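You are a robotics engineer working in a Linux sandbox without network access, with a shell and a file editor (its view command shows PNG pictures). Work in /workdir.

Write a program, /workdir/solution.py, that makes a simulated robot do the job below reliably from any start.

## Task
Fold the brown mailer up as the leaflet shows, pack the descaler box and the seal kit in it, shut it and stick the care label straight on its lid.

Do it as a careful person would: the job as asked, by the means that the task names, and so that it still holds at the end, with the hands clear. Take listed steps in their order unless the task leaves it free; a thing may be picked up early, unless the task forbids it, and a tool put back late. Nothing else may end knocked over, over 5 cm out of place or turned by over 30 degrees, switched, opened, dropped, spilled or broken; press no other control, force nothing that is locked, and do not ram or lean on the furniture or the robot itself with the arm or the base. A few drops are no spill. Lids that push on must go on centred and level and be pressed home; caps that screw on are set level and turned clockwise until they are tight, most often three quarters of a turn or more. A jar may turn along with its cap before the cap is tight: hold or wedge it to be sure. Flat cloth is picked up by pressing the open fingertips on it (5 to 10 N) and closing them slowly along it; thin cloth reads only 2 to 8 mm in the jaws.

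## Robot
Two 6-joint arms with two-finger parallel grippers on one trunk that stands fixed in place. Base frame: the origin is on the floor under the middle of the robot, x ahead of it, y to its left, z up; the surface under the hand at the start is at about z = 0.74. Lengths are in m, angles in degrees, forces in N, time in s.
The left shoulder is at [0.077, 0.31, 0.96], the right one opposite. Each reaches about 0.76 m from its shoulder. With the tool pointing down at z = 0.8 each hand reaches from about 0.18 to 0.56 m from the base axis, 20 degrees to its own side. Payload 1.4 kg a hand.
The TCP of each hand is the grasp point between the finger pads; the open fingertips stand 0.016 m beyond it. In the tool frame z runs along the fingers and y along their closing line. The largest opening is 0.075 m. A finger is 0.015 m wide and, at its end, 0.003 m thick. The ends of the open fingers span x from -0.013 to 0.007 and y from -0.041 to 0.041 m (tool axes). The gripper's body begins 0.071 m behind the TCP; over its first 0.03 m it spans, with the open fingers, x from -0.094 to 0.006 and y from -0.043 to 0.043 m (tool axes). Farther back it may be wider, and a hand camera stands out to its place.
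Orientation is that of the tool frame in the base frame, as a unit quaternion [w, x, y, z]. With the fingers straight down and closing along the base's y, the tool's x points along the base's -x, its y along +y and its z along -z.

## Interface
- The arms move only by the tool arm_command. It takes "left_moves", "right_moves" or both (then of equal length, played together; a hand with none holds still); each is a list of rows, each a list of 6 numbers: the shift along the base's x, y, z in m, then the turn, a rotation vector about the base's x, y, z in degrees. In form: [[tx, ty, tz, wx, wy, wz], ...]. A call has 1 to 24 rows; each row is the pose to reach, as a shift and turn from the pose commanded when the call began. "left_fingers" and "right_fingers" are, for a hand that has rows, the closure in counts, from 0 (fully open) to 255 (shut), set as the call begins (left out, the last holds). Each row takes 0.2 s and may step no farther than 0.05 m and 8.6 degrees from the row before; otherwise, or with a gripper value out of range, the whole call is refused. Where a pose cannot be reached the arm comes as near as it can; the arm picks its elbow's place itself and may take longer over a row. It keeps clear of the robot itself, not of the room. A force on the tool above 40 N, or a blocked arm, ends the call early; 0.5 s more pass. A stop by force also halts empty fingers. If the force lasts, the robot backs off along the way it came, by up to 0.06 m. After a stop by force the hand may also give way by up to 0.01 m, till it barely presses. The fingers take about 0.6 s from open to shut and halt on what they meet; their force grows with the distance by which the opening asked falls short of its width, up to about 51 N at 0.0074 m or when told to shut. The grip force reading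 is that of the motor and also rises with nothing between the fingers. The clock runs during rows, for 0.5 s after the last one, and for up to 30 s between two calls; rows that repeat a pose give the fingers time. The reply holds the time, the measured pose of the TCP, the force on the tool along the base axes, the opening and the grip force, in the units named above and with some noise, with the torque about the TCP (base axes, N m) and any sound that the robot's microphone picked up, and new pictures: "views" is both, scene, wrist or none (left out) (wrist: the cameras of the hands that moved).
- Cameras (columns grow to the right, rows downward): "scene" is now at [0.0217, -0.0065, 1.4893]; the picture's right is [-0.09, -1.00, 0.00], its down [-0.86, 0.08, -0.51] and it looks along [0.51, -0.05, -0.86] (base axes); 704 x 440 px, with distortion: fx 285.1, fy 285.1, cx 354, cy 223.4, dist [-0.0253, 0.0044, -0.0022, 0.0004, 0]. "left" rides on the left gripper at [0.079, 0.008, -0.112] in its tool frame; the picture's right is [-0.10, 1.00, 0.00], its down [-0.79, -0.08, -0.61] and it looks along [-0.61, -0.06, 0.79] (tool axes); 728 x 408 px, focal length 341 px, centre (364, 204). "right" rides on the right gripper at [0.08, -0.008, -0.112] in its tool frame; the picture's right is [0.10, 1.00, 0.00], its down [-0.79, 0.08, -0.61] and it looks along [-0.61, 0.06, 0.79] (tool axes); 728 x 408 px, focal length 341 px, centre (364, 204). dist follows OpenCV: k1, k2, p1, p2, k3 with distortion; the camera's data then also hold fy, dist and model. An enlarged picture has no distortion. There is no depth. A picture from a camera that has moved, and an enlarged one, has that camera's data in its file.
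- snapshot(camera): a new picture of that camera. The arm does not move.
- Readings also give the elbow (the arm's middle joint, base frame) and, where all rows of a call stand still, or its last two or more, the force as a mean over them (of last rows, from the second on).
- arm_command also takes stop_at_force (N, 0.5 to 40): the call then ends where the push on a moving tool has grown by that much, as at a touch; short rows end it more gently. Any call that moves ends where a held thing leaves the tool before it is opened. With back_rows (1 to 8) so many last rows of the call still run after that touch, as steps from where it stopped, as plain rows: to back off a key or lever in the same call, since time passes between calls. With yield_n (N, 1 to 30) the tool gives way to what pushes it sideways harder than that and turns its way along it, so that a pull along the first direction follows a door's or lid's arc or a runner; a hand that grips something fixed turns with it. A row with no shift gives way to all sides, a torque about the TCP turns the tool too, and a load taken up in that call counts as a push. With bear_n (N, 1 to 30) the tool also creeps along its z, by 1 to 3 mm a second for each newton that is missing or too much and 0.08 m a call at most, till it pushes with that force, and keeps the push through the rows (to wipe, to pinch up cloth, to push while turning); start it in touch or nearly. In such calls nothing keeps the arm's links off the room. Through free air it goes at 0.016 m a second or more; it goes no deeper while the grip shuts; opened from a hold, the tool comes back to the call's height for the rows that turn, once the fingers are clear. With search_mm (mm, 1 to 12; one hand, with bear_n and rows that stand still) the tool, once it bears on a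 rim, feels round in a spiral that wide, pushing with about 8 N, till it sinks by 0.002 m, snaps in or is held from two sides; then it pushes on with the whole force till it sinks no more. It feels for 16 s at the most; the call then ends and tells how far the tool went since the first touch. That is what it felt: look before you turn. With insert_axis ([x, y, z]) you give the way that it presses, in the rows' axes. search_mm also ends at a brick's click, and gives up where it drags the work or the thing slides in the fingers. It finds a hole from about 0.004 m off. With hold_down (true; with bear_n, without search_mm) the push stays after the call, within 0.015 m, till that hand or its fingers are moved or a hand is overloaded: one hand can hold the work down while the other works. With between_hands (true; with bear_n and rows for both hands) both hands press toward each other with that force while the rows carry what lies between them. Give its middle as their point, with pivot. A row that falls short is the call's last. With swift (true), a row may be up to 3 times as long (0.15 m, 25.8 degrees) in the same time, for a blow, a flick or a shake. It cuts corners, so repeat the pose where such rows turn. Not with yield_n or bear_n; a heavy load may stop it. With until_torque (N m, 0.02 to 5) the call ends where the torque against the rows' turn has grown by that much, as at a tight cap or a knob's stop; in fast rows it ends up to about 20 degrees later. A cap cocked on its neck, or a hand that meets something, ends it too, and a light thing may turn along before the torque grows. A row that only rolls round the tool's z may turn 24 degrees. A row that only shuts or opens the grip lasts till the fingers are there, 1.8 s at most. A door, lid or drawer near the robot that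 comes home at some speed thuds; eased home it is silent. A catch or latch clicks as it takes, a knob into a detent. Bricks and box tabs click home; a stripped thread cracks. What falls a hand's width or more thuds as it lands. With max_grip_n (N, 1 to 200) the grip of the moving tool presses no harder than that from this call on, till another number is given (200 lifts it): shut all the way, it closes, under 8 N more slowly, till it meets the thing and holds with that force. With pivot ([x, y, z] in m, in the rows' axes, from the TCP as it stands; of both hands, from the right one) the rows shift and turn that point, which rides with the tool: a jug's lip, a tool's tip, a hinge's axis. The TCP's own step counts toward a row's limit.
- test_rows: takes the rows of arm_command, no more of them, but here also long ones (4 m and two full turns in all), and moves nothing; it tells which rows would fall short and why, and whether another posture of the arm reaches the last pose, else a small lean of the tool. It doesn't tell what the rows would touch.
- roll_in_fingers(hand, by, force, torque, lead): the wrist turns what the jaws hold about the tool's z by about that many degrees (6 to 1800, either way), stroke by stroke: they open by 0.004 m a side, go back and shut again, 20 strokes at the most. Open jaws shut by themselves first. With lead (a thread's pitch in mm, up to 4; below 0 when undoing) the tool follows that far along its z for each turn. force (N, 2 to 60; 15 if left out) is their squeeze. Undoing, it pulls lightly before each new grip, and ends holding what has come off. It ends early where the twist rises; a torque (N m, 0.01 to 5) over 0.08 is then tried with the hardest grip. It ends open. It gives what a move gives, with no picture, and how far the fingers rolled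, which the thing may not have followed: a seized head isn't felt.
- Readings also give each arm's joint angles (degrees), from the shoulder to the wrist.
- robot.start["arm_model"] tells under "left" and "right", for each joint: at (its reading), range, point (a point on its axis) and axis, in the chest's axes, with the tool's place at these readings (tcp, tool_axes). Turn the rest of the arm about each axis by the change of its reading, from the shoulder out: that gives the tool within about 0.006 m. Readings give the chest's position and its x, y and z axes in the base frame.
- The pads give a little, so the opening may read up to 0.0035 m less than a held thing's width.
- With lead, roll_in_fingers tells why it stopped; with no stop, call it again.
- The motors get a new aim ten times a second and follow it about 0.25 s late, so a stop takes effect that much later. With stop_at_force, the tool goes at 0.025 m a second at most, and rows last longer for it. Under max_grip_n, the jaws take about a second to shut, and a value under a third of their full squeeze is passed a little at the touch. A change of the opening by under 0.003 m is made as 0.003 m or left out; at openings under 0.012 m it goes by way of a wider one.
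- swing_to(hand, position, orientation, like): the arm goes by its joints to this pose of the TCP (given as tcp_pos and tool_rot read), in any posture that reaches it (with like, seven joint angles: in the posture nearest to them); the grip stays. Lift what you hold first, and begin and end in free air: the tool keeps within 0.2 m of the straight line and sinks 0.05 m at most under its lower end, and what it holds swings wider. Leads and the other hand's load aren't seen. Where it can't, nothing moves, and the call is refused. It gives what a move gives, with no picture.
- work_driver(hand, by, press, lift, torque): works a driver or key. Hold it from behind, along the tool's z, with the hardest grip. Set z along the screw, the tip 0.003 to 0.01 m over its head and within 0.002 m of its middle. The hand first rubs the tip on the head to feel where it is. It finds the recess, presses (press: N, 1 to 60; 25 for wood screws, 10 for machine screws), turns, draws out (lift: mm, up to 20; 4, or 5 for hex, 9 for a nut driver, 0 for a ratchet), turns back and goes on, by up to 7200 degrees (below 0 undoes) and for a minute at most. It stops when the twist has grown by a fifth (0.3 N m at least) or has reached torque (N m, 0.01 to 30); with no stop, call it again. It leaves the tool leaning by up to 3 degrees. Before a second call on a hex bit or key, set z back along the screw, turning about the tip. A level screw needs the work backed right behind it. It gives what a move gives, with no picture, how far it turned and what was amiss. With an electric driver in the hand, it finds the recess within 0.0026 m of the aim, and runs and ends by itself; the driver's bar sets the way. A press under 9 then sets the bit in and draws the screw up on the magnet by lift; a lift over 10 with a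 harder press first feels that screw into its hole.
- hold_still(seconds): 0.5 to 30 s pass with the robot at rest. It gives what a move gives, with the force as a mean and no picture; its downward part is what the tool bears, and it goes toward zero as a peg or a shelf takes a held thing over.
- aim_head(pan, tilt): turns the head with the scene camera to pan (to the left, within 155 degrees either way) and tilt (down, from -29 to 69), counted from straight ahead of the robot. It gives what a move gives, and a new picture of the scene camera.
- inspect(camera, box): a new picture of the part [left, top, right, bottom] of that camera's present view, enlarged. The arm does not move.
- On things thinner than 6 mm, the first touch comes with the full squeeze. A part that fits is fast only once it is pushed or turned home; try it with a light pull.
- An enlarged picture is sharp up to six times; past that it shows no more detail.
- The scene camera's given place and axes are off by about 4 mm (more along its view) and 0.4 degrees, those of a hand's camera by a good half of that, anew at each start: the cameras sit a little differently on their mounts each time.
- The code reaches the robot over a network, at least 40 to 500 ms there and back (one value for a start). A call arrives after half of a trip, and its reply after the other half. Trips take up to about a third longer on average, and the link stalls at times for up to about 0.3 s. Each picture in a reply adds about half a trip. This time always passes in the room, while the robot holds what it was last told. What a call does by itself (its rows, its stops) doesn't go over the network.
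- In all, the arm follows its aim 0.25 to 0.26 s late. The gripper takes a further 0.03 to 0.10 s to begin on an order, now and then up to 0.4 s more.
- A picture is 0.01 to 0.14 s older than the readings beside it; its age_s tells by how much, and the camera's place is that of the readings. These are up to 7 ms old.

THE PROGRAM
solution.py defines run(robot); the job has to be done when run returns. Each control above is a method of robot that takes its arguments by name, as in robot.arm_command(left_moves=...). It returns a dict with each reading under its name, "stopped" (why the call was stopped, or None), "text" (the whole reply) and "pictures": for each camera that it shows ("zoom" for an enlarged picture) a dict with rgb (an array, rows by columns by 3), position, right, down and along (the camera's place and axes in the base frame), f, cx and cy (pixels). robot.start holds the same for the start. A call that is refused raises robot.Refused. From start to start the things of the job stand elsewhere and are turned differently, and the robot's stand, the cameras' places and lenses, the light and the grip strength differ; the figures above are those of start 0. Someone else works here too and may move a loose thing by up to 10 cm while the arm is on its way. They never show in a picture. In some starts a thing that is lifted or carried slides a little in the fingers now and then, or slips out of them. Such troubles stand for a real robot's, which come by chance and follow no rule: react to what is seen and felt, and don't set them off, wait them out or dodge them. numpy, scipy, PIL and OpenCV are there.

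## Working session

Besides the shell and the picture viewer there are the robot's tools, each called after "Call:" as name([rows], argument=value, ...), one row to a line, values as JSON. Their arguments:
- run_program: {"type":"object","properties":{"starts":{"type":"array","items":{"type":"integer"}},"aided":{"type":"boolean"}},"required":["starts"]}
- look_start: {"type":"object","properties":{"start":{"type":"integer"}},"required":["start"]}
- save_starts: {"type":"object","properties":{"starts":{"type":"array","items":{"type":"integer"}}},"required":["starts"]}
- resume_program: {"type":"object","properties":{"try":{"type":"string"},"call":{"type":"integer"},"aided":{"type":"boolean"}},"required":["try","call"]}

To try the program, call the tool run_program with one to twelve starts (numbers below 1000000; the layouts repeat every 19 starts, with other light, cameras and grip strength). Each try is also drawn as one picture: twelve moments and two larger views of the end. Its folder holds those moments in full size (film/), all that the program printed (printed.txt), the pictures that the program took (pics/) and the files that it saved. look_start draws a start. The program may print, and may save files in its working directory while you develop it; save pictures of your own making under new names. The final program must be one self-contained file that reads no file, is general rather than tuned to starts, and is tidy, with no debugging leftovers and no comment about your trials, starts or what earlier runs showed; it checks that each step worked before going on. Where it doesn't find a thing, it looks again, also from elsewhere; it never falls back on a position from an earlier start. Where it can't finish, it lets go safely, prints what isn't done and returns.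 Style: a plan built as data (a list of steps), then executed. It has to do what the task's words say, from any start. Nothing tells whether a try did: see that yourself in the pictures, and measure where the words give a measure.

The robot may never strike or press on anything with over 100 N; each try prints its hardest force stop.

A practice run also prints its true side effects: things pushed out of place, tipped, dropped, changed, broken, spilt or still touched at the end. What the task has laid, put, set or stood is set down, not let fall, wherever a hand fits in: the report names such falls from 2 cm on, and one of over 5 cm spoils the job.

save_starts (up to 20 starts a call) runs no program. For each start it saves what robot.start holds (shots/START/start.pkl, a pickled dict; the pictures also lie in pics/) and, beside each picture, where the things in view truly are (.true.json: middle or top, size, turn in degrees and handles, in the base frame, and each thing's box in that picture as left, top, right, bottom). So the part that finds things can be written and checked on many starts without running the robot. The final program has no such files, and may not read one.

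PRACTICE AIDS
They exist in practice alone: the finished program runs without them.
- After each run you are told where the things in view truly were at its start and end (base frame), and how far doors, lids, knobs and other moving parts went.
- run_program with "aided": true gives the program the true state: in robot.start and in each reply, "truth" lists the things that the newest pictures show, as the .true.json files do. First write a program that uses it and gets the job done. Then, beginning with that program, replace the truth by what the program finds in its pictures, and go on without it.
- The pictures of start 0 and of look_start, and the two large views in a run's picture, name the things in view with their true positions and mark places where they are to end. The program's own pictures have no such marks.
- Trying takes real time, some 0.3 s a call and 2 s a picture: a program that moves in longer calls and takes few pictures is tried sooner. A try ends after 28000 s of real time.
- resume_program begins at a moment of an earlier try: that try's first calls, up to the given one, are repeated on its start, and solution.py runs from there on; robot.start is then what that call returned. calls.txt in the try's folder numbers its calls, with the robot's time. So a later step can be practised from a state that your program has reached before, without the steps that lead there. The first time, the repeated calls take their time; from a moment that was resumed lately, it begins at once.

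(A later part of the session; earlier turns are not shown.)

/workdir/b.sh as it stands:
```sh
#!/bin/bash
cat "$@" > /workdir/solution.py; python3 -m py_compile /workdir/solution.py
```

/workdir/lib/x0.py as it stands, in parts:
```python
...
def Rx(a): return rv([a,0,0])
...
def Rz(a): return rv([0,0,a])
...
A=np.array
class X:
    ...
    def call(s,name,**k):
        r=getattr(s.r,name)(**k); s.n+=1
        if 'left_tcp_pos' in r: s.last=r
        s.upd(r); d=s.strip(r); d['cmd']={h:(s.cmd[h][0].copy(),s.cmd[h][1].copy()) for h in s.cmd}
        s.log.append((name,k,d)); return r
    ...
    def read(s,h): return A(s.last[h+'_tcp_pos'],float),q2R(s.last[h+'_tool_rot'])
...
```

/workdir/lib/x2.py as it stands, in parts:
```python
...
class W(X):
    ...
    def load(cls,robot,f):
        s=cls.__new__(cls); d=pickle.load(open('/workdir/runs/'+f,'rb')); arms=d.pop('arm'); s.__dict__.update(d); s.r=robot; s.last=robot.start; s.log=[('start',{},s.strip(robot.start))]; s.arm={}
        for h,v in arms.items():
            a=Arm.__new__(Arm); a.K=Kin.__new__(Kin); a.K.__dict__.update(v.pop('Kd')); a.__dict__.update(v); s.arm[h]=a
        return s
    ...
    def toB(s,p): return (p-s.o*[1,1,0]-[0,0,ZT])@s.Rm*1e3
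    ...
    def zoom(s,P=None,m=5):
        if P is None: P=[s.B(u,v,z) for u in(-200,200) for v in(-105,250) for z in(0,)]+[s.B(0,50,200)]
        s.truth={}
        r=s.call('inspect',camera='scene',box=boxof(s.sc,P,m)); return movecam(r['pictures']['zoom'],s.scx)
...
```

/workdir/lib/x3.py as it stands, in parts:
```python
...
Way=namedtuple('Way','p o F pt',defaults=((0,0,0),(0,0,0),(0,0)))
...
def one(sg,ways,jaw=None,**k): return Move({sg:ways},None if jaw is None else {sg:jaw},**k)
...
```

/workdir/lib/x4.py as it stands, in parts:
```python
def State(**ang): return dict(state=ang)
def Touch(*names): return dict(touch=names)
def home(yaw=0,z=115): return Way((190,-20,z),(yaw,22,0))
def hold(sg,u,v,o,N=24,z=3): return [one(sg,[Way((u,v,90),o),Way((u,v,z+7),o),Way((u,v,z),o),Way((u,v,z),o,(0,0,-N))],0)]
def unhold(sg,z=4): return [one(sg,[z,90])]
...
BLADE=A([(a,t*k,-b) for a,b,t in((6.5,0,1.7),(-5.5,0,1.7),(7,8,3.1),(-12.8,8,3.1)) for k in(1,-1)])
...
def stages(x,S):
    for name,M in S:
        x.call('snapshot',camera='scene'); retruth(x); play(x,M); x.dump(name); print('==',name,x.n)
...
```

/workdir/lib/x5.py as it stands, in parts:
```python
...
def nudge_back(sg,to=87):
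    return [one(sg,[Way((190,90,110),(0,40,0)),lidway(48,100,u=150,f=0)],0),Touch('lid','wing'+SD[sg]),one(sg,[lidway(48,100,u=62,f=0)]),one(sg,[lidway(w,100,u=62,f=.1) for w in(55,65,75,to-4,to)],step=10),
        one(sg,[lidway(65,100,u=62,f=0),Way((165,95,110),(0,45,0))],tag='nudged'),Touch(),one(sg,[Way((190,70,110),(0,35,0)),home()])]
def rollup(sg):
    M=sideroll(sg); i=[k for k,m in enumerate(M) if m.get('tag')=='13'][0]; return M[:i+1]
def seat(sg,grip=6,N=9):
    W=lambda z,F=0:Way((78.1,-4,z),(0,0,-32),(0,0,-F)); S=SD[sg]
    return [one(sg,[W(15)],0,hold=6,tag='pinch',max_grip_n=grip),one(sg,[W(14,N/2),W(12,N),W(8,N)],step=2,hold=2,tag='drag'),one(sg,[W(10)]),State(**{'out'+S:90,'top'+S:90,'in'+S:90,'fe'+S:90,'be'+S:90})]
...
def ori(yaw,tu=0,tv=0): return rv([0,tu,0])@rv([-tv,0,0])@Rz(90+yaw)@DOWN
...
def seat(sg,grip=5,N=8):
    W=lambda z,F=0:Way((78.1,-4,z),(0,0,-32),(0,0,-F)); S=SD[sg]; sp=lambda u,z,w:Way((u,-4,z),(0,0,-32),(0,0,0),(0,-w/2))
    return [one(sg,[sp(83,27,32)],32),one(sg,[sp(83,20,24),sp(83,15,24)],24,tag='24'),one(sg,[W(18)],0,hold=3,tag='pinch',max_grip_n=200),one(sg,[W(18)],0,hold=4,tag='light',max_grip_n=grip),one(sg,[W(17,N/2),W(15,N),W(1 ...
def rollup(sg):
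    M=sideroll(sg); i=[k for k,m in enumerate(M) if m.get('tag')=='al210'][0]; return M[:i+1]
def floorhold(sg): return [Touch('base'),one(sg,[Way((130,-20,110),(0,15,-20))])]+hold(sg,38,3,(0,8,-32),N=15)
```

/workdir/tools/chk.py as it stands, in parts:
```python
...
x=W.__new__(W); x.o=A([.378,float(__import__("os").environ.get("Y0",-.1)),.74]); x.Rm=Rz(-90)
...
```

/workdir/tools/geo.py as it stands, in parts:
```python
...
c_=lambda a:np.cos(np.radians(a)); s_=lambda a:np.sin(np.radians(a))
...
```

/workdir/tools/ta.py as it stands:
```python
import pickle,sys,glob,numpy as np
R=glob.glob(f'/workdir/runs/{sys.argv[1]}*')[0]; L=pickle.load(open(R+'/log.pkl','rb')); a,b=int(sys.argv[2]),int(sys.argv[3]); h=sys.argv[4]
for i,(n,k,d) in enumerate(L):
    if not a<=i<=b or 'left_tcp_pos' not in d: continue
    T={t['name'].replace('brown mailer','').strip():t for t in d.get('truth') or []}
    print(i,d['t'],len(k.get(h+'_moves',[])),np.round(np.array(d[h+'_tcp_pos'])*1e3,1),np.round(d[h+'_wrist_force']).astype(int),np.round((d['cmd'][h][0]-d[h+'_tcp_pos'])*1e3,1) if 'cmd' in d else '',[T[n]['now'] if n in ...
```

Call:
resume_program(try="053_start14", call=94, aided=true)

```text
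start 14: the program crashed; ended at 485 s after 87 calls; force stops 0; side effects: cs box left inner is still touched; picture: runs/054_start14/film.png
truly, at the start (base frame, m): brown mailer middle [0.319, -0.082, 0.741], turned -91.0 degrees; descaler box middle [0.352, 0.183, 0.757], turned -109.0 degrees; brown mailer inside top [0.323, -0.082, 0.742], turned -91.0 degrees; seal kit middle [0.433, 0.159, 0.757], turned -104.0 degrees; care label middle [0.389, -0.513, 0.815], turned -55.0 degrees; brown mailer right inner wall middle [0.316, -0.253, 0.741], turned to -0.0 degrees (shut 90.0, open 0.0); brown mailer right wall top middle [0.316, -0.223, 0.741], turned to -0.0 degrees (shut 90.0, open 0.0); brown mailer right outer wall middle [0.317, -0.192, 0.741], turned to -0.0 degrees (shut 90.0, open 0.0); brown mailer right front ear middle [0.244, -0.178, 0.741], turned to -0.0 degrees (shut 90.0, open 0.0); brown mailer right back ear middle [0.39, -0.181, 0.741], turned to 0.0 degrees (shut 90.0, open 0.0); trim ring middle [0.481, 0.39, 0.758], turned -90.0 degrees; trim ring middle [0.481, 0.32, 0.758], turned -90.0 degrees; brown mailer right lid wing middle [0.467, -0.178, 0.741], turned to 0.0 degrees (shut 90.0, open 0.0); brown mailer front wall middle [0.245, -0.08, 0.741], turned to 0.0 degrees (shut 90.0, open 0.0); brown mailer back wall middle [0.394, -0.083, 0.741], turned to -0.0 degrees (shut 90.0, open 0.0); panel dial middle [0.529, 0.39, 0.756], turned -90.0 degrees
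truly, at the end (base frame, m): brown mailer middle [0.378, -0.084, 0.741], turned -89.0 degrees; descaler box middle [0.36, 0.195, 0.757], turned -100.0 degrees; brown mailer inside top [0.382, -0.084, 0.742], turned -89.0 degrees; seal kit middle [0.442, 0.183, 0.757], turned -96.0 degrees; brown mailer left inner wall middle [0.377, -0.023, 0.775], turned to 48.6 degrees (shut 90.0, open 0.0); brown mailer left outer wall middle [0.377, -0.003, 0.77], turned to 88.9 degrees (shut 90.0, open 0.0); brown mailer left front ear middle [0.35, -0.006, 0.769], turned to 89.3 degrees (shut 90.0, open 0.0); brown mailer left wall top middle [0.377, -0.005, 0.799], turned to 98.4 degrees (shut 90.0, open 0.0); brown mailer front wall middle [0.331, -0.085, 0.77], turned to 87.2 degrees (shut 90.0, open 0.0); brown mailer right lid wing middle [0.434, -0.177, 0.844], turned to -9.4 degrees (shut 90.0, open 0.0); brown mailer back wall middle [0.426, -0.083, 0.77], turned to 87.4 degrees (shut 90.0, open 0.0); brown mailer right front ear middle [0.352, -0.163, 0.769], turned to 90.0 degrees (shut 90.0, open 0.0); brown mailer right back ear middle [0.407, -0.16, 0.769], turned to 96.4 degrees (shut 90.0, open 0.0); brown mailer lid middle [0.429, -0.083, 0.844], turned to -0.3 degrees (shut 90.0, open 0.0); brown mailer tuck flap middle [0.432, -0.083, 0.914], turned to 1.1 degrees (shut 90.0, open 0.0); brown mailer right outer wall middle [0.38, -0.194, 0.741], turned to -0.0 degrees (shut 90.0, open 0.0)
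truly, parts that move: brown mailer right inner wall turns from 90 (shut) to 0 (open) degrees: -0 at the start, -0 to 28.4 on the way, 10.5 at the end; brown mailer right wall top turns from 90 (shut) to 0 (open) degrees: -0 at the start, -0 to 16.6 on the way, 3.3 at the end; brown mailer right outer wall turns from 90 (shut) to 0 (open) degrees: -0 at the start, -0.1 to 0.5 on the way, -0 at the end; brown mailer right front ear turns from 90 (shut) to 0 (open) degrees: -0 at the start, -38.5 to 169.8 on the way, 90 at the end; brown mailer right back ear turns from 90 (shut) to 0 (open) degrees: 0 at the start, -30.1 to 167.4 on the way, 96.4 at the end; brown mailer right lid wing turns from 90 (shut) to 0 (open) degrees: 0 at the start, -37.1 to 54.1 on the way, -9.4 at the end; brown mailer front wall turns from 90 (shut) to 0 (open) degrees: 0 at the start, 0 to 155.9 on the way, 87.2 at the end; brown mailer back wall turns from 90 (shut) to 0 (open) degrees: -0 at the start, -0 to 153.7 on the way, 87.4 at the end
 front 115
#119 e104 r[73 13  8]e[ 0 -1 -1] beR=104
#123 e167 r[48 36 12]e[0 1 1] back=86 beR=167
#125 beR r[130 -15  91]e[0 0 1] beR=97
#130 e170 r[ 44 -33   8]e[0 0 2] front=88 feR=170
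#132 feR r[125 -16  91]e[ 0 -1  1] feR=97
== earsR 133
== swap 137
#141 e104 l[-74  14   9]e[0 0 0] beL=102
#145 e167 l[-50  37  13]e[-2  1  2] beL=168
#147 beL l[-131  -15   90]e[-1  0  0] beL=97
#152 e170 l[-44 -34   7]e[ 0 -2  1] back=81 feL=166
#154 feL l[-126  -15   91]e[-1  0  1] feL=95
== earsL 155
#160 nudged l[-166   94  109]e[-1 -1 -1] back=88
== nudge 164
#169 th24 l[-170  -16   59]e[ 0 -1 -1] outL=17 topL=22 inL=16
#170 th88 l[-71  -4 105]e[-2  0  0] outL=84 topL=17 inL=12
  !! 172  ['the left forearm leant on something, up to 8 N']
#172 al210 l[-27   7  64]e[13 11 25] outL=91 topL=86 inL=7
== rollL 172
  !! 174  ['the left forearm leant on something, up to 8 N']
  !! 175  ['the left forearm leant on something, up to 7 N']
#175 24 l[-52  18  50]e[31 22 35] feL=93 beL=93 outL=88 topL=96 inL=21
  !! 176  ['the left forearm leant on something, up to 5 N']
#176 pinch l[-62   7  35]e[16 11 17] feL=89 beL=89 topL=100 inL=54
#177 light l[-62   7  35]e[16 11 17] 
#178 drag l[-56  -1  16]e[22  3  4] 
#179 end l[-57   0  20]e[21  4  6] inL=57
== seatL 179
end call 181 real 181
Traceback (most recent call last):
  File "solution.py", line 312, in run
    try: main(x)
         ~~~~^^^
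  File "solution.py", line 572, in main
    stages(x,[('unwing',unwing(1))]+FOLD[2:6]+[('nudge',nudge_back(-1)+unhold(1)+floorhold(1)),('rollL',rollup(-1)),('seatL',seat(-1)),('rollR',unhold(1)+rollup(1)),('seatR',seat(1))]); x.zoom()
    ~~~~~~^^^^^^^^^^^^^^^^^^^^^^^^^^^^^^^^^^^^^^^^^^^^^^^^^^^^^^^^^^^^^^^^^^^^^^^^^^^^^^^^^^^^^^^^^^^^^^^^^^^^^^^^^^^^^^^^^^^^^^^^^^^^^^^^^^^^^^^^^^^^^^^^^^^^^^^^^^^^^^^^^^^^^^^^^^^^^^
  File "solution.py", line 506, in stages
    x.call('snapshot',camera='scene'); retruth(x); play(x,M); x.dump(name); print('==',name,x.n)
                                                   ~~~~^^^^^
  File "solution.py", line 503, in play
    if t and np.abs(x.toB(A(t[0]['centre']))[:2]).max()>getattr(x,'slip',12): raise RuntimeError('moved')
                                                                              ^^^^^^^^^^^^^^^^^^^^^^^^^^^
RuntimeError: moved
```

```bash
cd /workdir
sed -i 's/hold(sg,38,3,(0,8,-32),N=15)/hold(sg,12,3,(0,28,-30),N=15)/; s/Way((130,-20,110),(0,15,-20))/Way((130,-20,110),(0,25,-22))/' lib/x5.py; for y in -.105; do Y0=$y python3 tools/chk.py "check([('H',floorhold(1)+rollup(-1)+seat(-1))],dict(back=88,front=88,feR=96,feL=96,beR=96,beL=96,wingR=-9))" x5 | cut -c1-170 | head -12; done
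cat > exp/e33.py <<'E'
STATE='054_start14/earsL_155.pkl'
def release(sg): return [one(sg,[Way((78.1,-4,14),(0,0,-32))],26,hold=1,tag='open',max_grip_n=200),one(sg,[100],tag='up'),one(sg,[Way((170,-25,110),(0,15,-20))])]
def main(x):
    x.slip=14
    stages(x,[('nudge',nudge_back(-1)+unhold(1)+floorhold(1)),('rollL',rollup(-1)),('seatL',seat(-1)),('relL',release(-1)+unhold(1)+[one(1,[Way((150,-20,110),(0,25,-22))])]+floorhold(-1)),('rollR',rollup(1)),('seatR',seat(1)+release(1))]); x.zoom()
E
./b.sh lib/x[0-5].py exp/e33.py
```

```text
H 2  {'tuck': (4, (11, 3, 50)), 'lid': (2, (11, 3, 3)), 'wingR': (4, (11, 3, 3)), 'front': (1, (11, 3, 3)), 'feR': (0, (11, 3, 10))}
H 15 drag {'front': (5, (-78, -3, 12))}
H 16 end {'front': (6, (-78, -3, 13))}
```

Call:
resume_program(try="054_start14", call=155, aided=true)

```text
start 14: the program ran to its end; ended at 525 s after 51 calls; force stops 0; side effects: cs box left dust is still touched; cs box left side is still touched; cs box left roll is still touched; picture: runs/055_start14/film.png
truly, at the start (base frame, m): brown mailer middle [0.319, -0.082, 0.741], turned -91.0 degrees; descaler box middle [0.352, 0.183, 0.757], turned -109.0 degrees; brown mailer inside top [0.323, -0.082, 0.742], turned -91.0 degrees; seal kit middle [0.433, 0.159, 0.757], turned -104.0 degrees; care label middle [0.389, -0.513, 0.815], turned -55.0 degrees; brown mailer right inner wall middle [0.316, -0.253, 0.741], turned to -0.0 degrees (shut 90.0, open 0.0); brown mailer right wall top middle [0.316, -0.223, 0.741], turned to -0.0 degrees (shut 90.0, open 0.0); brown mailer right outer wall middle [0.317, -0.192, 0.741], turned to -0.0 degrees (shut 90.0, open 0.0); brown mailer right front ear middle [0.244, -0.178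, 0.741], turned to -0.0 degrees (shut 90.0, open 0.0); brown mailer right back ear middle [0.39, -0.181, 0.741], turned to 0.0 degrees (shut 90.0, open 0.0); trim ring middle [0.481, 0.39, 0.758], turned -90.0 degrees; trim ring middle [0.481, 0.32, 0.758], turned -90.0 degrees; brown mailer right lid wing middle [0.467, -0.178, 0.741], turned to 0.0 degrees (shut 90.0, open 0.0); brown mailer front wall middle [0.245, -0.08, 0.741], turned to 0.0 degrees (shut 90.0, open 0.0); brown mailer back wall middle [0.394, -0.083, 0.741], turned to -0.0 degrees (shut 90.0, open 0.0); panel dial middle [0.529, 0.39, 0.756], turned -90.0 degrees
truly, at the end (base frame, m): brown mailer middle [0.386, -0.107, 0.742], turned -90.0 degrees; descaler box middle [0.36, 0.195, 0.757], turned -100.0 degrees; brown mailer inside top [0.39, -0.107, 0.743], turned -90.0 degrees; seal kit middle [0.442, 0.183, 0.757], turned -96.0 degrees; care label middle [0.389, -0.513, 0.815], turned -55.0 degrees; brown mailer front wall middle [0.34, -0.107, 0.77], turned to 90.6 degrees (shut 90.0, open 0.0); brown mailer back wall middle [0.433, -0.107, 0.771], turned to 88.9 degrees (shut 90.0, open 0.0); brown mailer left inner wall middle [0.386, -0.031, 0.771], turned to 90.9 degrees (shut 90.0, open 0.0); brown mailer left outer wall middle [0.386, -0.026, 0.77], turned to 90.4 degrees (shut 90.0, open 0.0); brown mailer left front ear middle [0.36, -0.029, 0.768], turned to 89.9 degrees (shut 90.0, open 0.0); brown mailer left back ear middle [0.412, -0.028, 0.769], turned to 89.9 degrees (shut 90.0, open 0.0); brown mailer left wall top middle [0.386, -0.029, 0.799], turned to 88.4 degrees (shut 90.0, open 0.0); brown mailer right inner wall middle [0.387, -0.183, 0.772], turned to 89.1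 degrees (shut 90.0, open 0.0); brown mailer lid middle [0.435, -0.106, 0.845], turned to -1.5 degrees (shut 90.0, open 0.0); brown mailer right front ear middle [0.361, -0.186, 0.769], turned to 89.4 degrees (shut 90.0, open 0.0); brown mailer right outer wall middle [0.387, -0.188, 0.772], turned to 89.5 degrees (shut 90.0, open 0.0)
truly, parts that move: brown mailer right inner wall turns from 90 (shut) to 0 (open) degrees: -0 at the start, -0 to 107.3 on the way, 89.1 at the end; brown mailer right wall top turns from 90 (shut) to 0 (open) degrees: -0 at the start, -0 to 102.6 on the way, 90.2 at the end; brown mailer right outer wall turns from 90 (shut) to 0 (open) degrees: -0 at the start, -1 to 90.5 on the way, 89.5 at the end; brown mailer right front ear turns from 90 (shut) to 0 (open) degrees: -0 at the start, -38.5 to 169.8 on the way, 89.4 at the end; brown mailer right back ear turns from 90 (shut) to 0 (open) degrees: 0 at the start, -13.6 to 167.4 on the way, 89.4 at the end; brown mailer right lid wing turns from 90 (shut) to 0 (open) degrees: 0 at the start, -37.1 to 27.5 on the way, -9.3 at the end; brown mailer front wall turns from 90 (shut) to 0 (open) degrees: 0 at the start, 0 to 155.9 on the way, 90.6 at the end; brown mailer back wall turns from 90 (shut) to 0 (open) degrees: -0 at the start, -0 to 93.4 on the way, 88.9 at the end
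#160 nudged l[-167   93  108]e[-2 -2 -2] back=88
== nudge 164
#169 th24 l[-170  -16   59]e[ 0 -1 -1] front=92 back=86 feR=100 outL=17 topL=21 inL=15
#170 th88 l[-71  -5 105]e[-2 -1  0] outL=84 topL=18 inL=12
#172 al210 l[-41  -3  41]e[-2  1  2] feR=102 outL=90 topL=68 inL=54
== rollL 172
#175 24 l[-84  -1  19]e[-1  3  4] feL=93 beL=91 topL=100 inL=59
#176 pinch l[-79   0  20]e[-1  4  2] feL=89 topL=71 inL=110
#177 light l[-79   0  20]e[-1  4  2] 
  !! 178  ['heard: click']
#178 drag l[-79  -2  11]e[-1  2 -1] topL=89 inL=91
#179 end l[-78  -1  14]e[0 3 0] 
== seatL 179
#181 open l[-78  -2  14]e[0 2 0] 
#182 up l[-81  -4 100]e[-3  0  0] 
== relL 187
#192 th24 r[171 -14  59]e[ 1  1 -1] back=88 feR=97 outR=17 topR=12 inR=22
#193 th88 r[ 71  -4 105]e[2 0 0] lid=-1 outR=86 topR=10 inR=18
#195 al210 r[40 -3 40]e[0 1 1] outR=90 topR=95 inR=27
== rollR 195
#198 24 r[83  0 18]e[0 4 3] feR=95 beR=93 topR=102 inR=56
#199 pinch r[79 -1 20]e[1 3 2] feR=89 beR=89 topR=73 inR=107
#200 light r[79 -1 20]e[1 3 2] 
  !! 201  ['heard: click']
#201 drag r[79 -3 12]e[1 1 0] topR=91 inR=89
#202 end r[80 -1 14]e[2 3 0] 
#203 open r[80 -4 13]e[ 2  0 -1] 
#204 up r[ 80  -6 100]e[ 2 -2  0] 
== seatR 205
end call 206 real 77
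```

```bash
cd /workdir
python3 - <<'E'
import json,numpy as np
for s in range(19):
    T={}
    for c in('scene','left','right'):
        for t in json.load(open(f'/workdir/shots/{s}/pics/000_{c}.true.json'))['things']: T[t['name']]=t
    f=lambda n:(f"{T[n].get('centre',T[n].get('top'))[0]:.3f},{T[n].get('centre',T[n].get('top'))[1]:.3f},{T[n]['yaw']:.0f}" if n in T else '-').ljust(20)
    print(s,*[f(n) for n in('brown mailer','descaler box','seal kit','care label')])
    if s==0: print(T['descaler box'],T['care label'])
E
cat > lib/x6.py <<'E'
def press(P,n,o,f=0,F=0):
    R=o if np.ndim(o)==2 else ori(*o); n=A(n,float); return Way(A(P)-n*((BLADE@R.T@n).max()+.75),o,f*n+F)
def tophold(sg,N=10): return [Touch('top'+SD[sg],'out'+SD[sg],'in'+SD[sg])]+hold(sg,79,-12,(0,30,-20),N,60.5)
def pack(x,name,u):
    t=x.truth[name]; c=x.toB(A(t['centre']))*[-1,1,1]; d=x.Rm.T@A([c_(t['yaw']),s_(t['yaw']),0])*[-1,1,1]; yaw=(np.degrees(np.arctan2(d[0],-d[1]))+45)%180-45
    o=Rz(yaw)@ori(0,0,-33); P=lambda z:Way([c[0],c[1],z],o); Q=lambda z,v=2,F=0:Way((u,v,z),(0,0,-33),(0,0,-F))
    return [one(-1,[P(110),P(40)],66),one(-1,[P(16)],step=8),one(-1,[P(16)],0,hold=5,max_grip_n=15,tag='grip'),one(-1,[P(30),P(100),Way((170,-30,100),(0,0,-33)),Q(100,-25),Q(80)],tag='over'),one(-1,[Q(14),Q(9.5),Q(9,2,1)],step=8,tag='down'),
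        one(-1,[Q(9.5)],55,hold=2),one(-1,[Q(30),Q(100,-15)],tag='left',max_grip_n=200),one(-1,[Way((170,-30,110),(0,10,-25))])]
def wingway(a,f=.4,d=40,s=50):
    T=A([(0,90,45,0),(60,90,47,-8),(120,90,45,-16),(175,90,40,-25)],float); o=[np.interp(a,T[:,0],T[:,i]) for i in(1,2,3)]
    lid=np.interp(a,[0,20,90,150,175],[0,8,0,-8,-12])*(f>0); L=Rx(lid)
    return press(A([72.8,46,58.5])+L@(Rz(-a)@[d,0,s]),L@Rz(-a)@[0,-1,0],o,f)
def foldwing(sg,top=172):
    S=SD[sg]
    return [one(sg,[Way((170,-10,120),(90,35,0)),Way((165,72,115),(90,45,0))],0),Touch('wing'+S),one(sg,[wingway(a) for a in np.r_[-35,np.arange(-10,top,13),top]],hold=12,tag='wing max'),
        one(sg,[wingway(a,0) for a in(150,130,110,95)]+[Way((100,0,110),(90,45,-10))],tag='wing rest'),State(**{'wing'+S:95}),Touch(),one(sg,[Way((170,-15,120),(90,30,0)),home()])]
def lidpt(lam,phi,r,u):
    L=Rx(lam); T=Rx(lam+phi); return A([u,46,58.5])+L@[0,0,90.2]+T@[0,0,r],T
def foldtuck(sg,top=90,t=25):
    def W(lam,phi,r=33):
        P,T=lidpt(lam,phi,r,20); return Way(P,T@ori(90,t))
    K=[(-15*k,top*k) for k in np.linspace(0,1,9)]
    return [one(sg,[Way((170,-10,200),(60,22,0)),Way((90,40,235),(90,t,0)),W(0,0,75)],44),Touch('tuck'),one(sg,[W(0,0)]),one(sg,[W(0,0)],0,hold=3),one(sg,[W(*k) for k in K],hold=8,tag='tuck max'),
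        one(sg,[W(-5,45)]),one(sg,[W(-5,45)],30,hold=2),State(tuck=40),one(sg,[W(-5,45,75)],tag='tuck rest')]
def shutway(lam,phi,r=38,f=.6,ft=0,u=20):
    P,T=lidpt(lam,phi,r,u); return press(P,T@[0,-1,0],(90,40,np.interp(lam+phi,[50,110,167],[8,-8,-35])),f,ft*T@A([0,0,1.]))
def shut(sg):
    K=[(0,20),(2,40),(5,60),(8,80),(10,95),(14,108),(22,114),(32,116),(42,116),(50,116),(56,115),(60,113),(63,111)]
    P,T=lidpt(0,20,38,20)
    return [one(sg,[Way(P+[0,-20,50],(90,40,8))],0),one(sg,[shutway(*k) for k in K[:6]],tag='t108'),one(sg,[shutway(*k,ft=.3) for k in K[6:9]],tag='l42'),one(sg,[shutway(*k,ft=.3) for k in K[9:]],step=6,tag='l63')]
E
cat > exp/e34.py <<'E'
STATE='055_start14/seatR_205.pkl'
def main(x):
    x.slip=14
    stages(x,[('free',unhold(-1)+[one(-1,[Way((190,-20,120),(0,22,-15))])])]); x.call('snapshot',camera='left')
    stages(x,[('pack1',pack(x,'descaler box',-28))]); stages(x,[('pack2',pack(x,'seal kit',28))])
    stages(x,[('wingL',tophold(1)+foldwing(-1)),('wingR',unhold(1)+[one(1,[home()])]+tophold(-1)+foldwing(1)),('tuck',foldtuck(1)),('shut',shut(1))]); x.zoom()
E
sed -i 's/def hold(sg,u,v,o,N=24,z=3): return \[one(sg,\[Way((u,v,90),o)/def hold(sg,u,v,o,N=24,z=3): return [one(sg,[Way((u,v,95),o)/' lib/x4.py
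for y in -.105 .03; do Y0=$y python3 tools/chk.py "A_=dict(back=89,front=90,feR=90,feL=90,beR=90,beL=90,wingR=-9,outR=90,outL=90,topR=90,topL=90,inR=90,inL=90); check([('wL',tophold(1)+foldwing(-1)),('wR',unhold(1)+[one(1,[home()])]+tophold(-1)+foldwing(1)),('tuck',foldtuck(1)),('shut',[Touch('tuck','lid','wingR')]+shut(1))],A_)" x5 x6 | cut -c1-190 | head -14; done
```

```text
0 0.326,-0.061,-56     0.409,0.203,-75      0.489,0.228,-70      0.295,-0.404,-91    
{'name': 'descaler box', 'centre': [0.409, 0.203, 0.757], 'size': [0.078, 0.048, 0.018], 'yaw': -75.0, 'tilt': 0, 'foot_top_z': [0.748, 0.766], 'box': [614, 156, 720, 208]} {'name': 'care label', 'centre': [0.295, -0.404, 0.815], 'size': [0.08, 0.046, 0.0], 'yaw': -91.0, 'tilt': 0, 'foot_top_z': [0.815, 0.816], 'box': [0, 0, 38, 49]}
1 0.408,-0.038,-104    0.562,0.267,16       0.535,0.347,21       0.431,-0.333,-98    
2 0.330,-0.107,-94     0.275,0.246,-111     0.355,0.220,-106     0.321,-0.427,-99    
3 0.454,-0.038,-109    0.484,0.392,-164     0.510,0.312,-159     0.539,-0.341,-83    
4 0.384,-0.026,-110    0.403,0.204,-22      0.431,0.283,-17      0.494,-0.383,-126   
5 0.375,0.059,-96      0.374,0.290,-8       0.382,0.373,-3       0.474,-0.271,-115   
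6 0.416,0.016,-106     0.398,0.265,-105     0.480,0.248,-100     0.523,-0.354,-107   
7 0.383,-0.033,-57     0.499,0.327,82       0.415,0.335,88       0.389,-0.364,-62    
8 0.401,-0.092,-111    0.488,0.298,-79      0.570,0.318,-74      0.465,-0.409,-83    
9 0.472,-0.019,130     0.483,0.251,53       0.414,0.298,58       0.521,-0.323,-98    
10 0.319,-0.005,-75     0.353,0.281,-157     0.389,0.205,-152     0.416,-0.363,-79    
11 0.279,0.106,-106     0.337,0.342,-89      0.421,0.347,-84      0.308,-0.315,-71    
12 0.467,-0.096,-123    0.576,0.266,-173     0.589,0.183,-168     0.466,-0.467,-83    
13 0.328,-0.147,-115    0.488,0.153,42       0.429,0.213,47       0.475,-0.423,-80    
14 0.319,-0.082,-91     0.352,0.183,-109     0.433,0.159,-104     0.389,-0.513,-55    
15 0.385,-0.165,-69     0.429,0.181,-11      0.441,0.264,-6       0.463,-0.465,-91    
16 0.381,-0.135,-85     0.416,0.214,-5       0.419,0.298,0        0.503,-0.453,-81    
17 0.433,0.087,-122     0.391,0.391,-149     0.438,0.321,-144     0.471,-0.325,-95    
18 0.341,-0.009,-100    0.336,0.233,49       0.270,0.285,54       0.313,-0.463,-55    
wL 4 wing max {'lid': (1, (-33, 48, 109)), 'tuck': (5, (-33, 48, 109))}
wR 0  {'feR': (2, (79, -12, 32)), 'outR': (0, (79, -12, 32)), 'topR': (1, (79, -12, 46)), 'inR': (5, (79, -12, 46)), 'wingR': (2, (79, -12, 4))}
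wR 6 wing max {'lid': (1, (33, 48, 109)), 'tuck': (5, (33, 48, 109))}
wL 4 wing max {'lid': (1, (-33, 48, 109)), 'tuck': (5, (-33, 48, 109))}
wR 0  {'feR': (2, (79, -12, 32)), 'outR': (0, (79, -12, 32)), 'topR': (1, (79, -12, 46)), 'inR': (5, (79, -12, 46)), 'wingR': (2, (79, -12, 4))}
wR 6 wing max {'lid': (1, (33, 48, 109)), 'tuck': (5, (33, 48, 109))}
```

```bash
cd /workdir && sed -i "s/('wingR',unhold(1)+/('wingR',unhold(1,62)+/" exp/e34.py && ./b.sh lib/x[0-6].py exp/e34.py
```

```text
(no output)
```

Call:
resume_program(try="055_start14", call=205, aided=true)

```text
start 14: the program ran to its end; ended at 653 s after 55 calls; force stops 0; side effects: cs box left roll is still touched; cs box front is still touched; picture: runs/056_start14/film.png
truly, at the start (base frame, m): brown mailer middle [0.319, -0.082, 0.741], turned -91.0 degrees; descaler box middle [0.352, 0.183, 0.757], turned -109.0 degrees; brown mailer inside top [0.323, -0.082, 0.742], turned -91.0 degrees; seal kit middle [0.433, 0.159, 0.757], turned -104.0 degrees; care label middle [0.389, -0.513, 0.815], turned -55.0 degrees; brown mailer right inner wall middle [0.316, -0.253, 0.741], turned to -0.0 degrees (shut 90.0, open 0.0); brown mailer right wall top middle [0.316, -0.223, 0.741], turned to -0.0 degrees (shut 90.0, open 0.0); brown mailer right outer wall middle [0.317, -0.192, 0.741], turned to -0.0 degrees (shut 90.0, open 0.0); brown mailer right front ear middle [0.244, -0.178, 0.741], turned to -0.0 degrees (shut 90.0, open 0.0); brown mailer right back ear middle [0.39, -0.181, 0.741], turned to 0.0 degrees (shut 90.0, open 0.0); trim ring middle [0.481, 0.39, 0.758], turned -90.0 degrees; trim ring middle [0.481, 0.32, 0.758], turned -90.0 degrees;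 brown mailer right lid wing middle [0.467, -0.178, 0.741], turned to 0.0 degrees (shut 90.0, open 0.0); brown mailer front wall middle [0.245, -0.08, 0.741], turned to 0.0 degrees (shut 90.0, open 0.0); brown mailer back wall middle [0.394, -0.083, 0.741], turned to -0.0 degrees (shut 90.0, open 0.0); panel dial middle [0.529, 0.39, 0.756], turned -90.0 degrees
truly, at the end (base frame, m): brown mailer middle [0.386, -0.106, 0.741], turned -90.0 degrees; descaler box middle [0.385, -0.144, 0.751], turned 1.0 degrees; brown mailer inside top [0.39, -0.106, 0.742], turned -90.0 degrees; seal kit middle [0.386, -0.077, 0.751], turned 0.0 degrees; brown mailer left wall top middle [0.386, -0.028, 0.799], turned to 88.5 degrees (shut 90.0, open 0.0); brown mailer left lid wing middle [0.399, -0.036, 0.836], turned to 98.0 degrees (shut 90.0, open 0.0); brown mailer left outer wall middle [0.386, -0.025, 0.77], turned to 90.4 degrees (shut 90.0, open 0.0); brown mailer left inner wall middle [0.386, -0.03, 0.771], turned to 90.8 degrees (shut 90.0, open 0.0); brown mailer left front ear middle [0.36, -0.028, 0.768], turned to 91.2 degrees (shut 90.0, open 0.0); brown mailer front wall middle [0.34, -0.106, 0.77], turned to 90.4 degrees (shut 90.0, open 0.0); brown mailer left back ear middle [0.413, -0.028, 0.768], turned to 91.3 degrees (shut 90.0, open 0.0); brown mailer right wall top middle [0.386, -0.184, 0.799], turned to 90.2 degrees (shut 90.0, open 0.0); brown mailer right lid wing middle [0.399, -0.175, 0.836], turned to 98.0 degrees (shut 90.0, open 0.0); brown mailer right inner wall middle [0.386, -0.182, 0.771], turned to 89.1 degrees (shut 90.0, open 0.0); brown mailer right outer wall middle [0.386, -0.187, 0.77], turned to 89.5 degrees (shut 90.0, open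 0.0); brown mailer lid middle [0.42, -0.106, 0.842], turned to 16.9 degrees (shut 90.0, open 0.0)
truly, parts that move: brown mailer right inner wall turns from 90 (shut) to 0 (open) degrees: -0 at the start, -0 to 107.3 on the way, 89.1 at the end; brown mailer right wall top turns from 90 (shut) to 0 (open) degrees: -0 at the start, -0 to 102.6 on the way, 90.2 at the end; brown mailer right outer wall turns from 90 (shut) to 0 (open) degrees: -0 at the start, -1 to 90.5 on the way, 89.5 at the end; brown mailer right front ear turns from 90 (shut) to 0 (open) degrees: -0 at the start, -0 to 102.8 on the way, 90 at the end; brown mailer right back ear turns from 90 (shut) to 0 (open) degrees: 0 at the start, 0 to 96.5 on the way, 89.8 at the end; brown mailer right lid wing turns from 90 (shut) to 0 (open) degrees: 0 at the start, -9.4 to 172 on the way, 98 at the end; brown mailer front wall turns from 90 (shut) to 0 (open) degrees: 0 at the start, 0 to 92.4 on the way, 90.4 at the end; brown mailer back wall turns from 90 (shut) to 0 (open) degrees: -0 at the start, -0 to 90.8 on the way, 90.8 at the end
== free 208
#213 grip l[-302  -27   13]e[ 0 -1 -3] 
#215 over l[25 -1 75]e[-3 -3 -5] 
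#216 down l[26  0  6]e[-2 -2 -3] 
#218 left l[ 28 -15  98]e[ 0  0 -2] 
== pack1 219
#223 grip l[-289   60   14]e[ 0 -1 -2] 
#225 over l[-28   2  80]e[0 0 0] 
#226 down l[-29  -1   6]e[-1 -3 -3] 
#228 left l[-27 -16 100]e[ 1 -1  0]  @[-3 -1  1] -1 t0
== pack2 229
#234 wing max l[-37  46 106]e[-3 -3 -4] lid=-6 wingL=172
#235 wing rest l[-101   -1  110]e[-1 -1  0] lid=-1 wingL=98
== wingL 236
#243 wing max r[ 35  47 107]e[ 1 -1 -2] lid=-7 wingR=172
#244 wing rest r[100  -2 109]e[ 0 -2 -1] lid=-2 wingR=98
== wingR 245
#251 tuck max r[ 22  38 157]e[2 0 3] lid=-10 tuck=88
#254 tuck rest r[ 22   5 206]e[2 0 0] lid=-1 tuck=44
== tuck 254
#257 t108 r[ 21  -4 136]e[1 6 6] back=91 lid=12 tuck=105
#258 l42 r[ 21 -34  90]e[ 1 -2 -1] lid=41 tuck=114
#259 l63 r[ 21 -40  62]e[1 1 0] lid=17
== shut 259
end call 260 real 92
```

```bash
cd /workdir
ls runs/056_start14/pics | tail -3; python3 tools/ta.py 056 50 54 right "lid" "tuck flap" "front wall"
```

```text
306_scene.png
311_zoom.json
311_zoom.png
51 647.0 9 [ 397.2 -135.4  988.4] [-3  0 -2] [ 1.5  0.4 -0.5] [-1.1, 44.1, 90.4] [0.386, -0.106]
52 649.8 10 [ 375.6 -133.6  892.4] [ 4 -2  3] [-5.5  0.5 -5.9] [12.4, 105.4, 90.4] [0.386, -0.106]
53 651.2 4 [ 341.4 -129.9  845.2] [-1 -1  4] [ 0.9 -0.7 -2. ] [40.6, 114.2, 90.4] [0.386, -0.106]
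54 653.1 6 [ 333.3 -129.3  815.1] [1 0 2] [-1.2 -0.2 -1.8] [None, None, 90.4] [0.386, -0.106]
```

View /workdir/runs/056_start14/film.png

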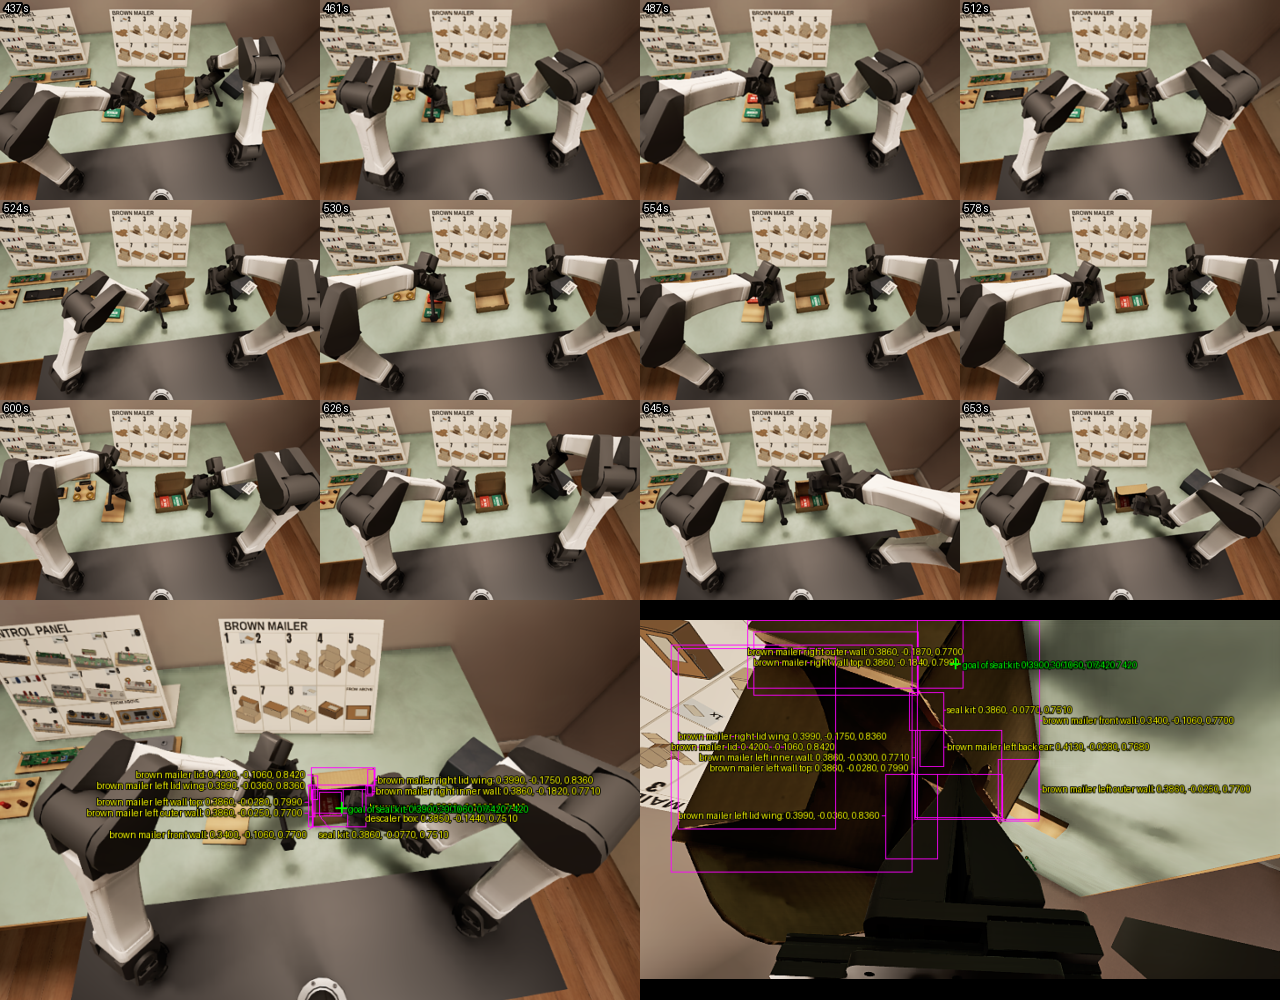

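```bash
cd /workdir && cat >> lib/x6.py <<'E'
def capway(lam,phi,w=44,r=38,u=25,t=25,f=.6):
    P,T=lidpt(lam,phi,r,u); P=P+T@[0,1,0]; n=Rx(lam)@[0,1,0]
    ls=np.linspace(-35,5,81); gap=(P+w*np.c_[0*ls,c_(ls),-s_(ls)]-[u,46,58.5])@n-1; lean=ls[np.abs(gap).argmin()] if lam>25 else 3
    return Way(P,Rx(-lean)@ori(90,t),T@[0,-f,0]-n*.5*(lam>25),(6,-w/2))
def lidtip(lam,s,lean,w,f,u=25,t=25): return Way(A([u,46,58.5])+Rx(lam)@[0,1,s],Rx(-lean)@ori(90,t),Rx(lam)@[0,-f,0],(6,w/2))
def shut(sg):
    K=[(0,20),(2,40),(5,60),(8,80),(10,95),(14,106),(22,110),(32,113),(42,114),(50,115),(56,115),(60,114),(63,112)]
    e=capway(*K[-1]); R=e.o; tip=e.p+R@[0,44,0]*np.sign((R@[0,1,0])[1]); s=np.linalg.norm((tip-[0,46,58.5])[1:]); print('s',s,tip)
    return [one(sg,[capway(0,20)._replace(p=capway(0,20).p+[0,-10,40],F=(0,0,0))],44),one(sg,[capway(*k) for k in K[:6]],tag='t106'),one(sg,[capway(*k) for k in K[6:9]],tag='l42'),one(sg,[capway(*k) for k in K[9:11]],step=6,tag='l56'),one(sg,[capway(*k) for k in K[11:]],step=6,tag='l63'),
        one(sg,[lidtip(63,s,-5,44,.7)],tag='rot'),one(sg,[lidtip(64,s,-5,75,.7)],75,hold=2,tag='wide'),one(sg,[lidtip(a,s,-3,75,1.5) for a in(70,76,82,88,90)]+[lidtip(90,s,-3,75,4)],step=6,hold=3,tag='l90'),one(sg,[lidtip(90,s,-3,75,0),lidtip(70,s,-3,75,0),110],step=5,tag='off')]
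def seal(sg,N=8): return [one(sg,[Way((20,-38,100),(90,25,0)),Way((20,-38,66),(90,25,0))],0),one(sg,[Way((20,-38,62),(90,25,0),(0,0,-N))],step=3,hold=8,tag='seal'),one(sg,[62,110],step=8,hold=10,tag='off')]
E
python3 - <<'E'
import sys; sys.argv=['','print(ori(90,0)@[0,1,0])','x5','x6']; exec(open('/workdir/tools/chk.py').read())
E
```

```text
[-0. -1.  0.]
```

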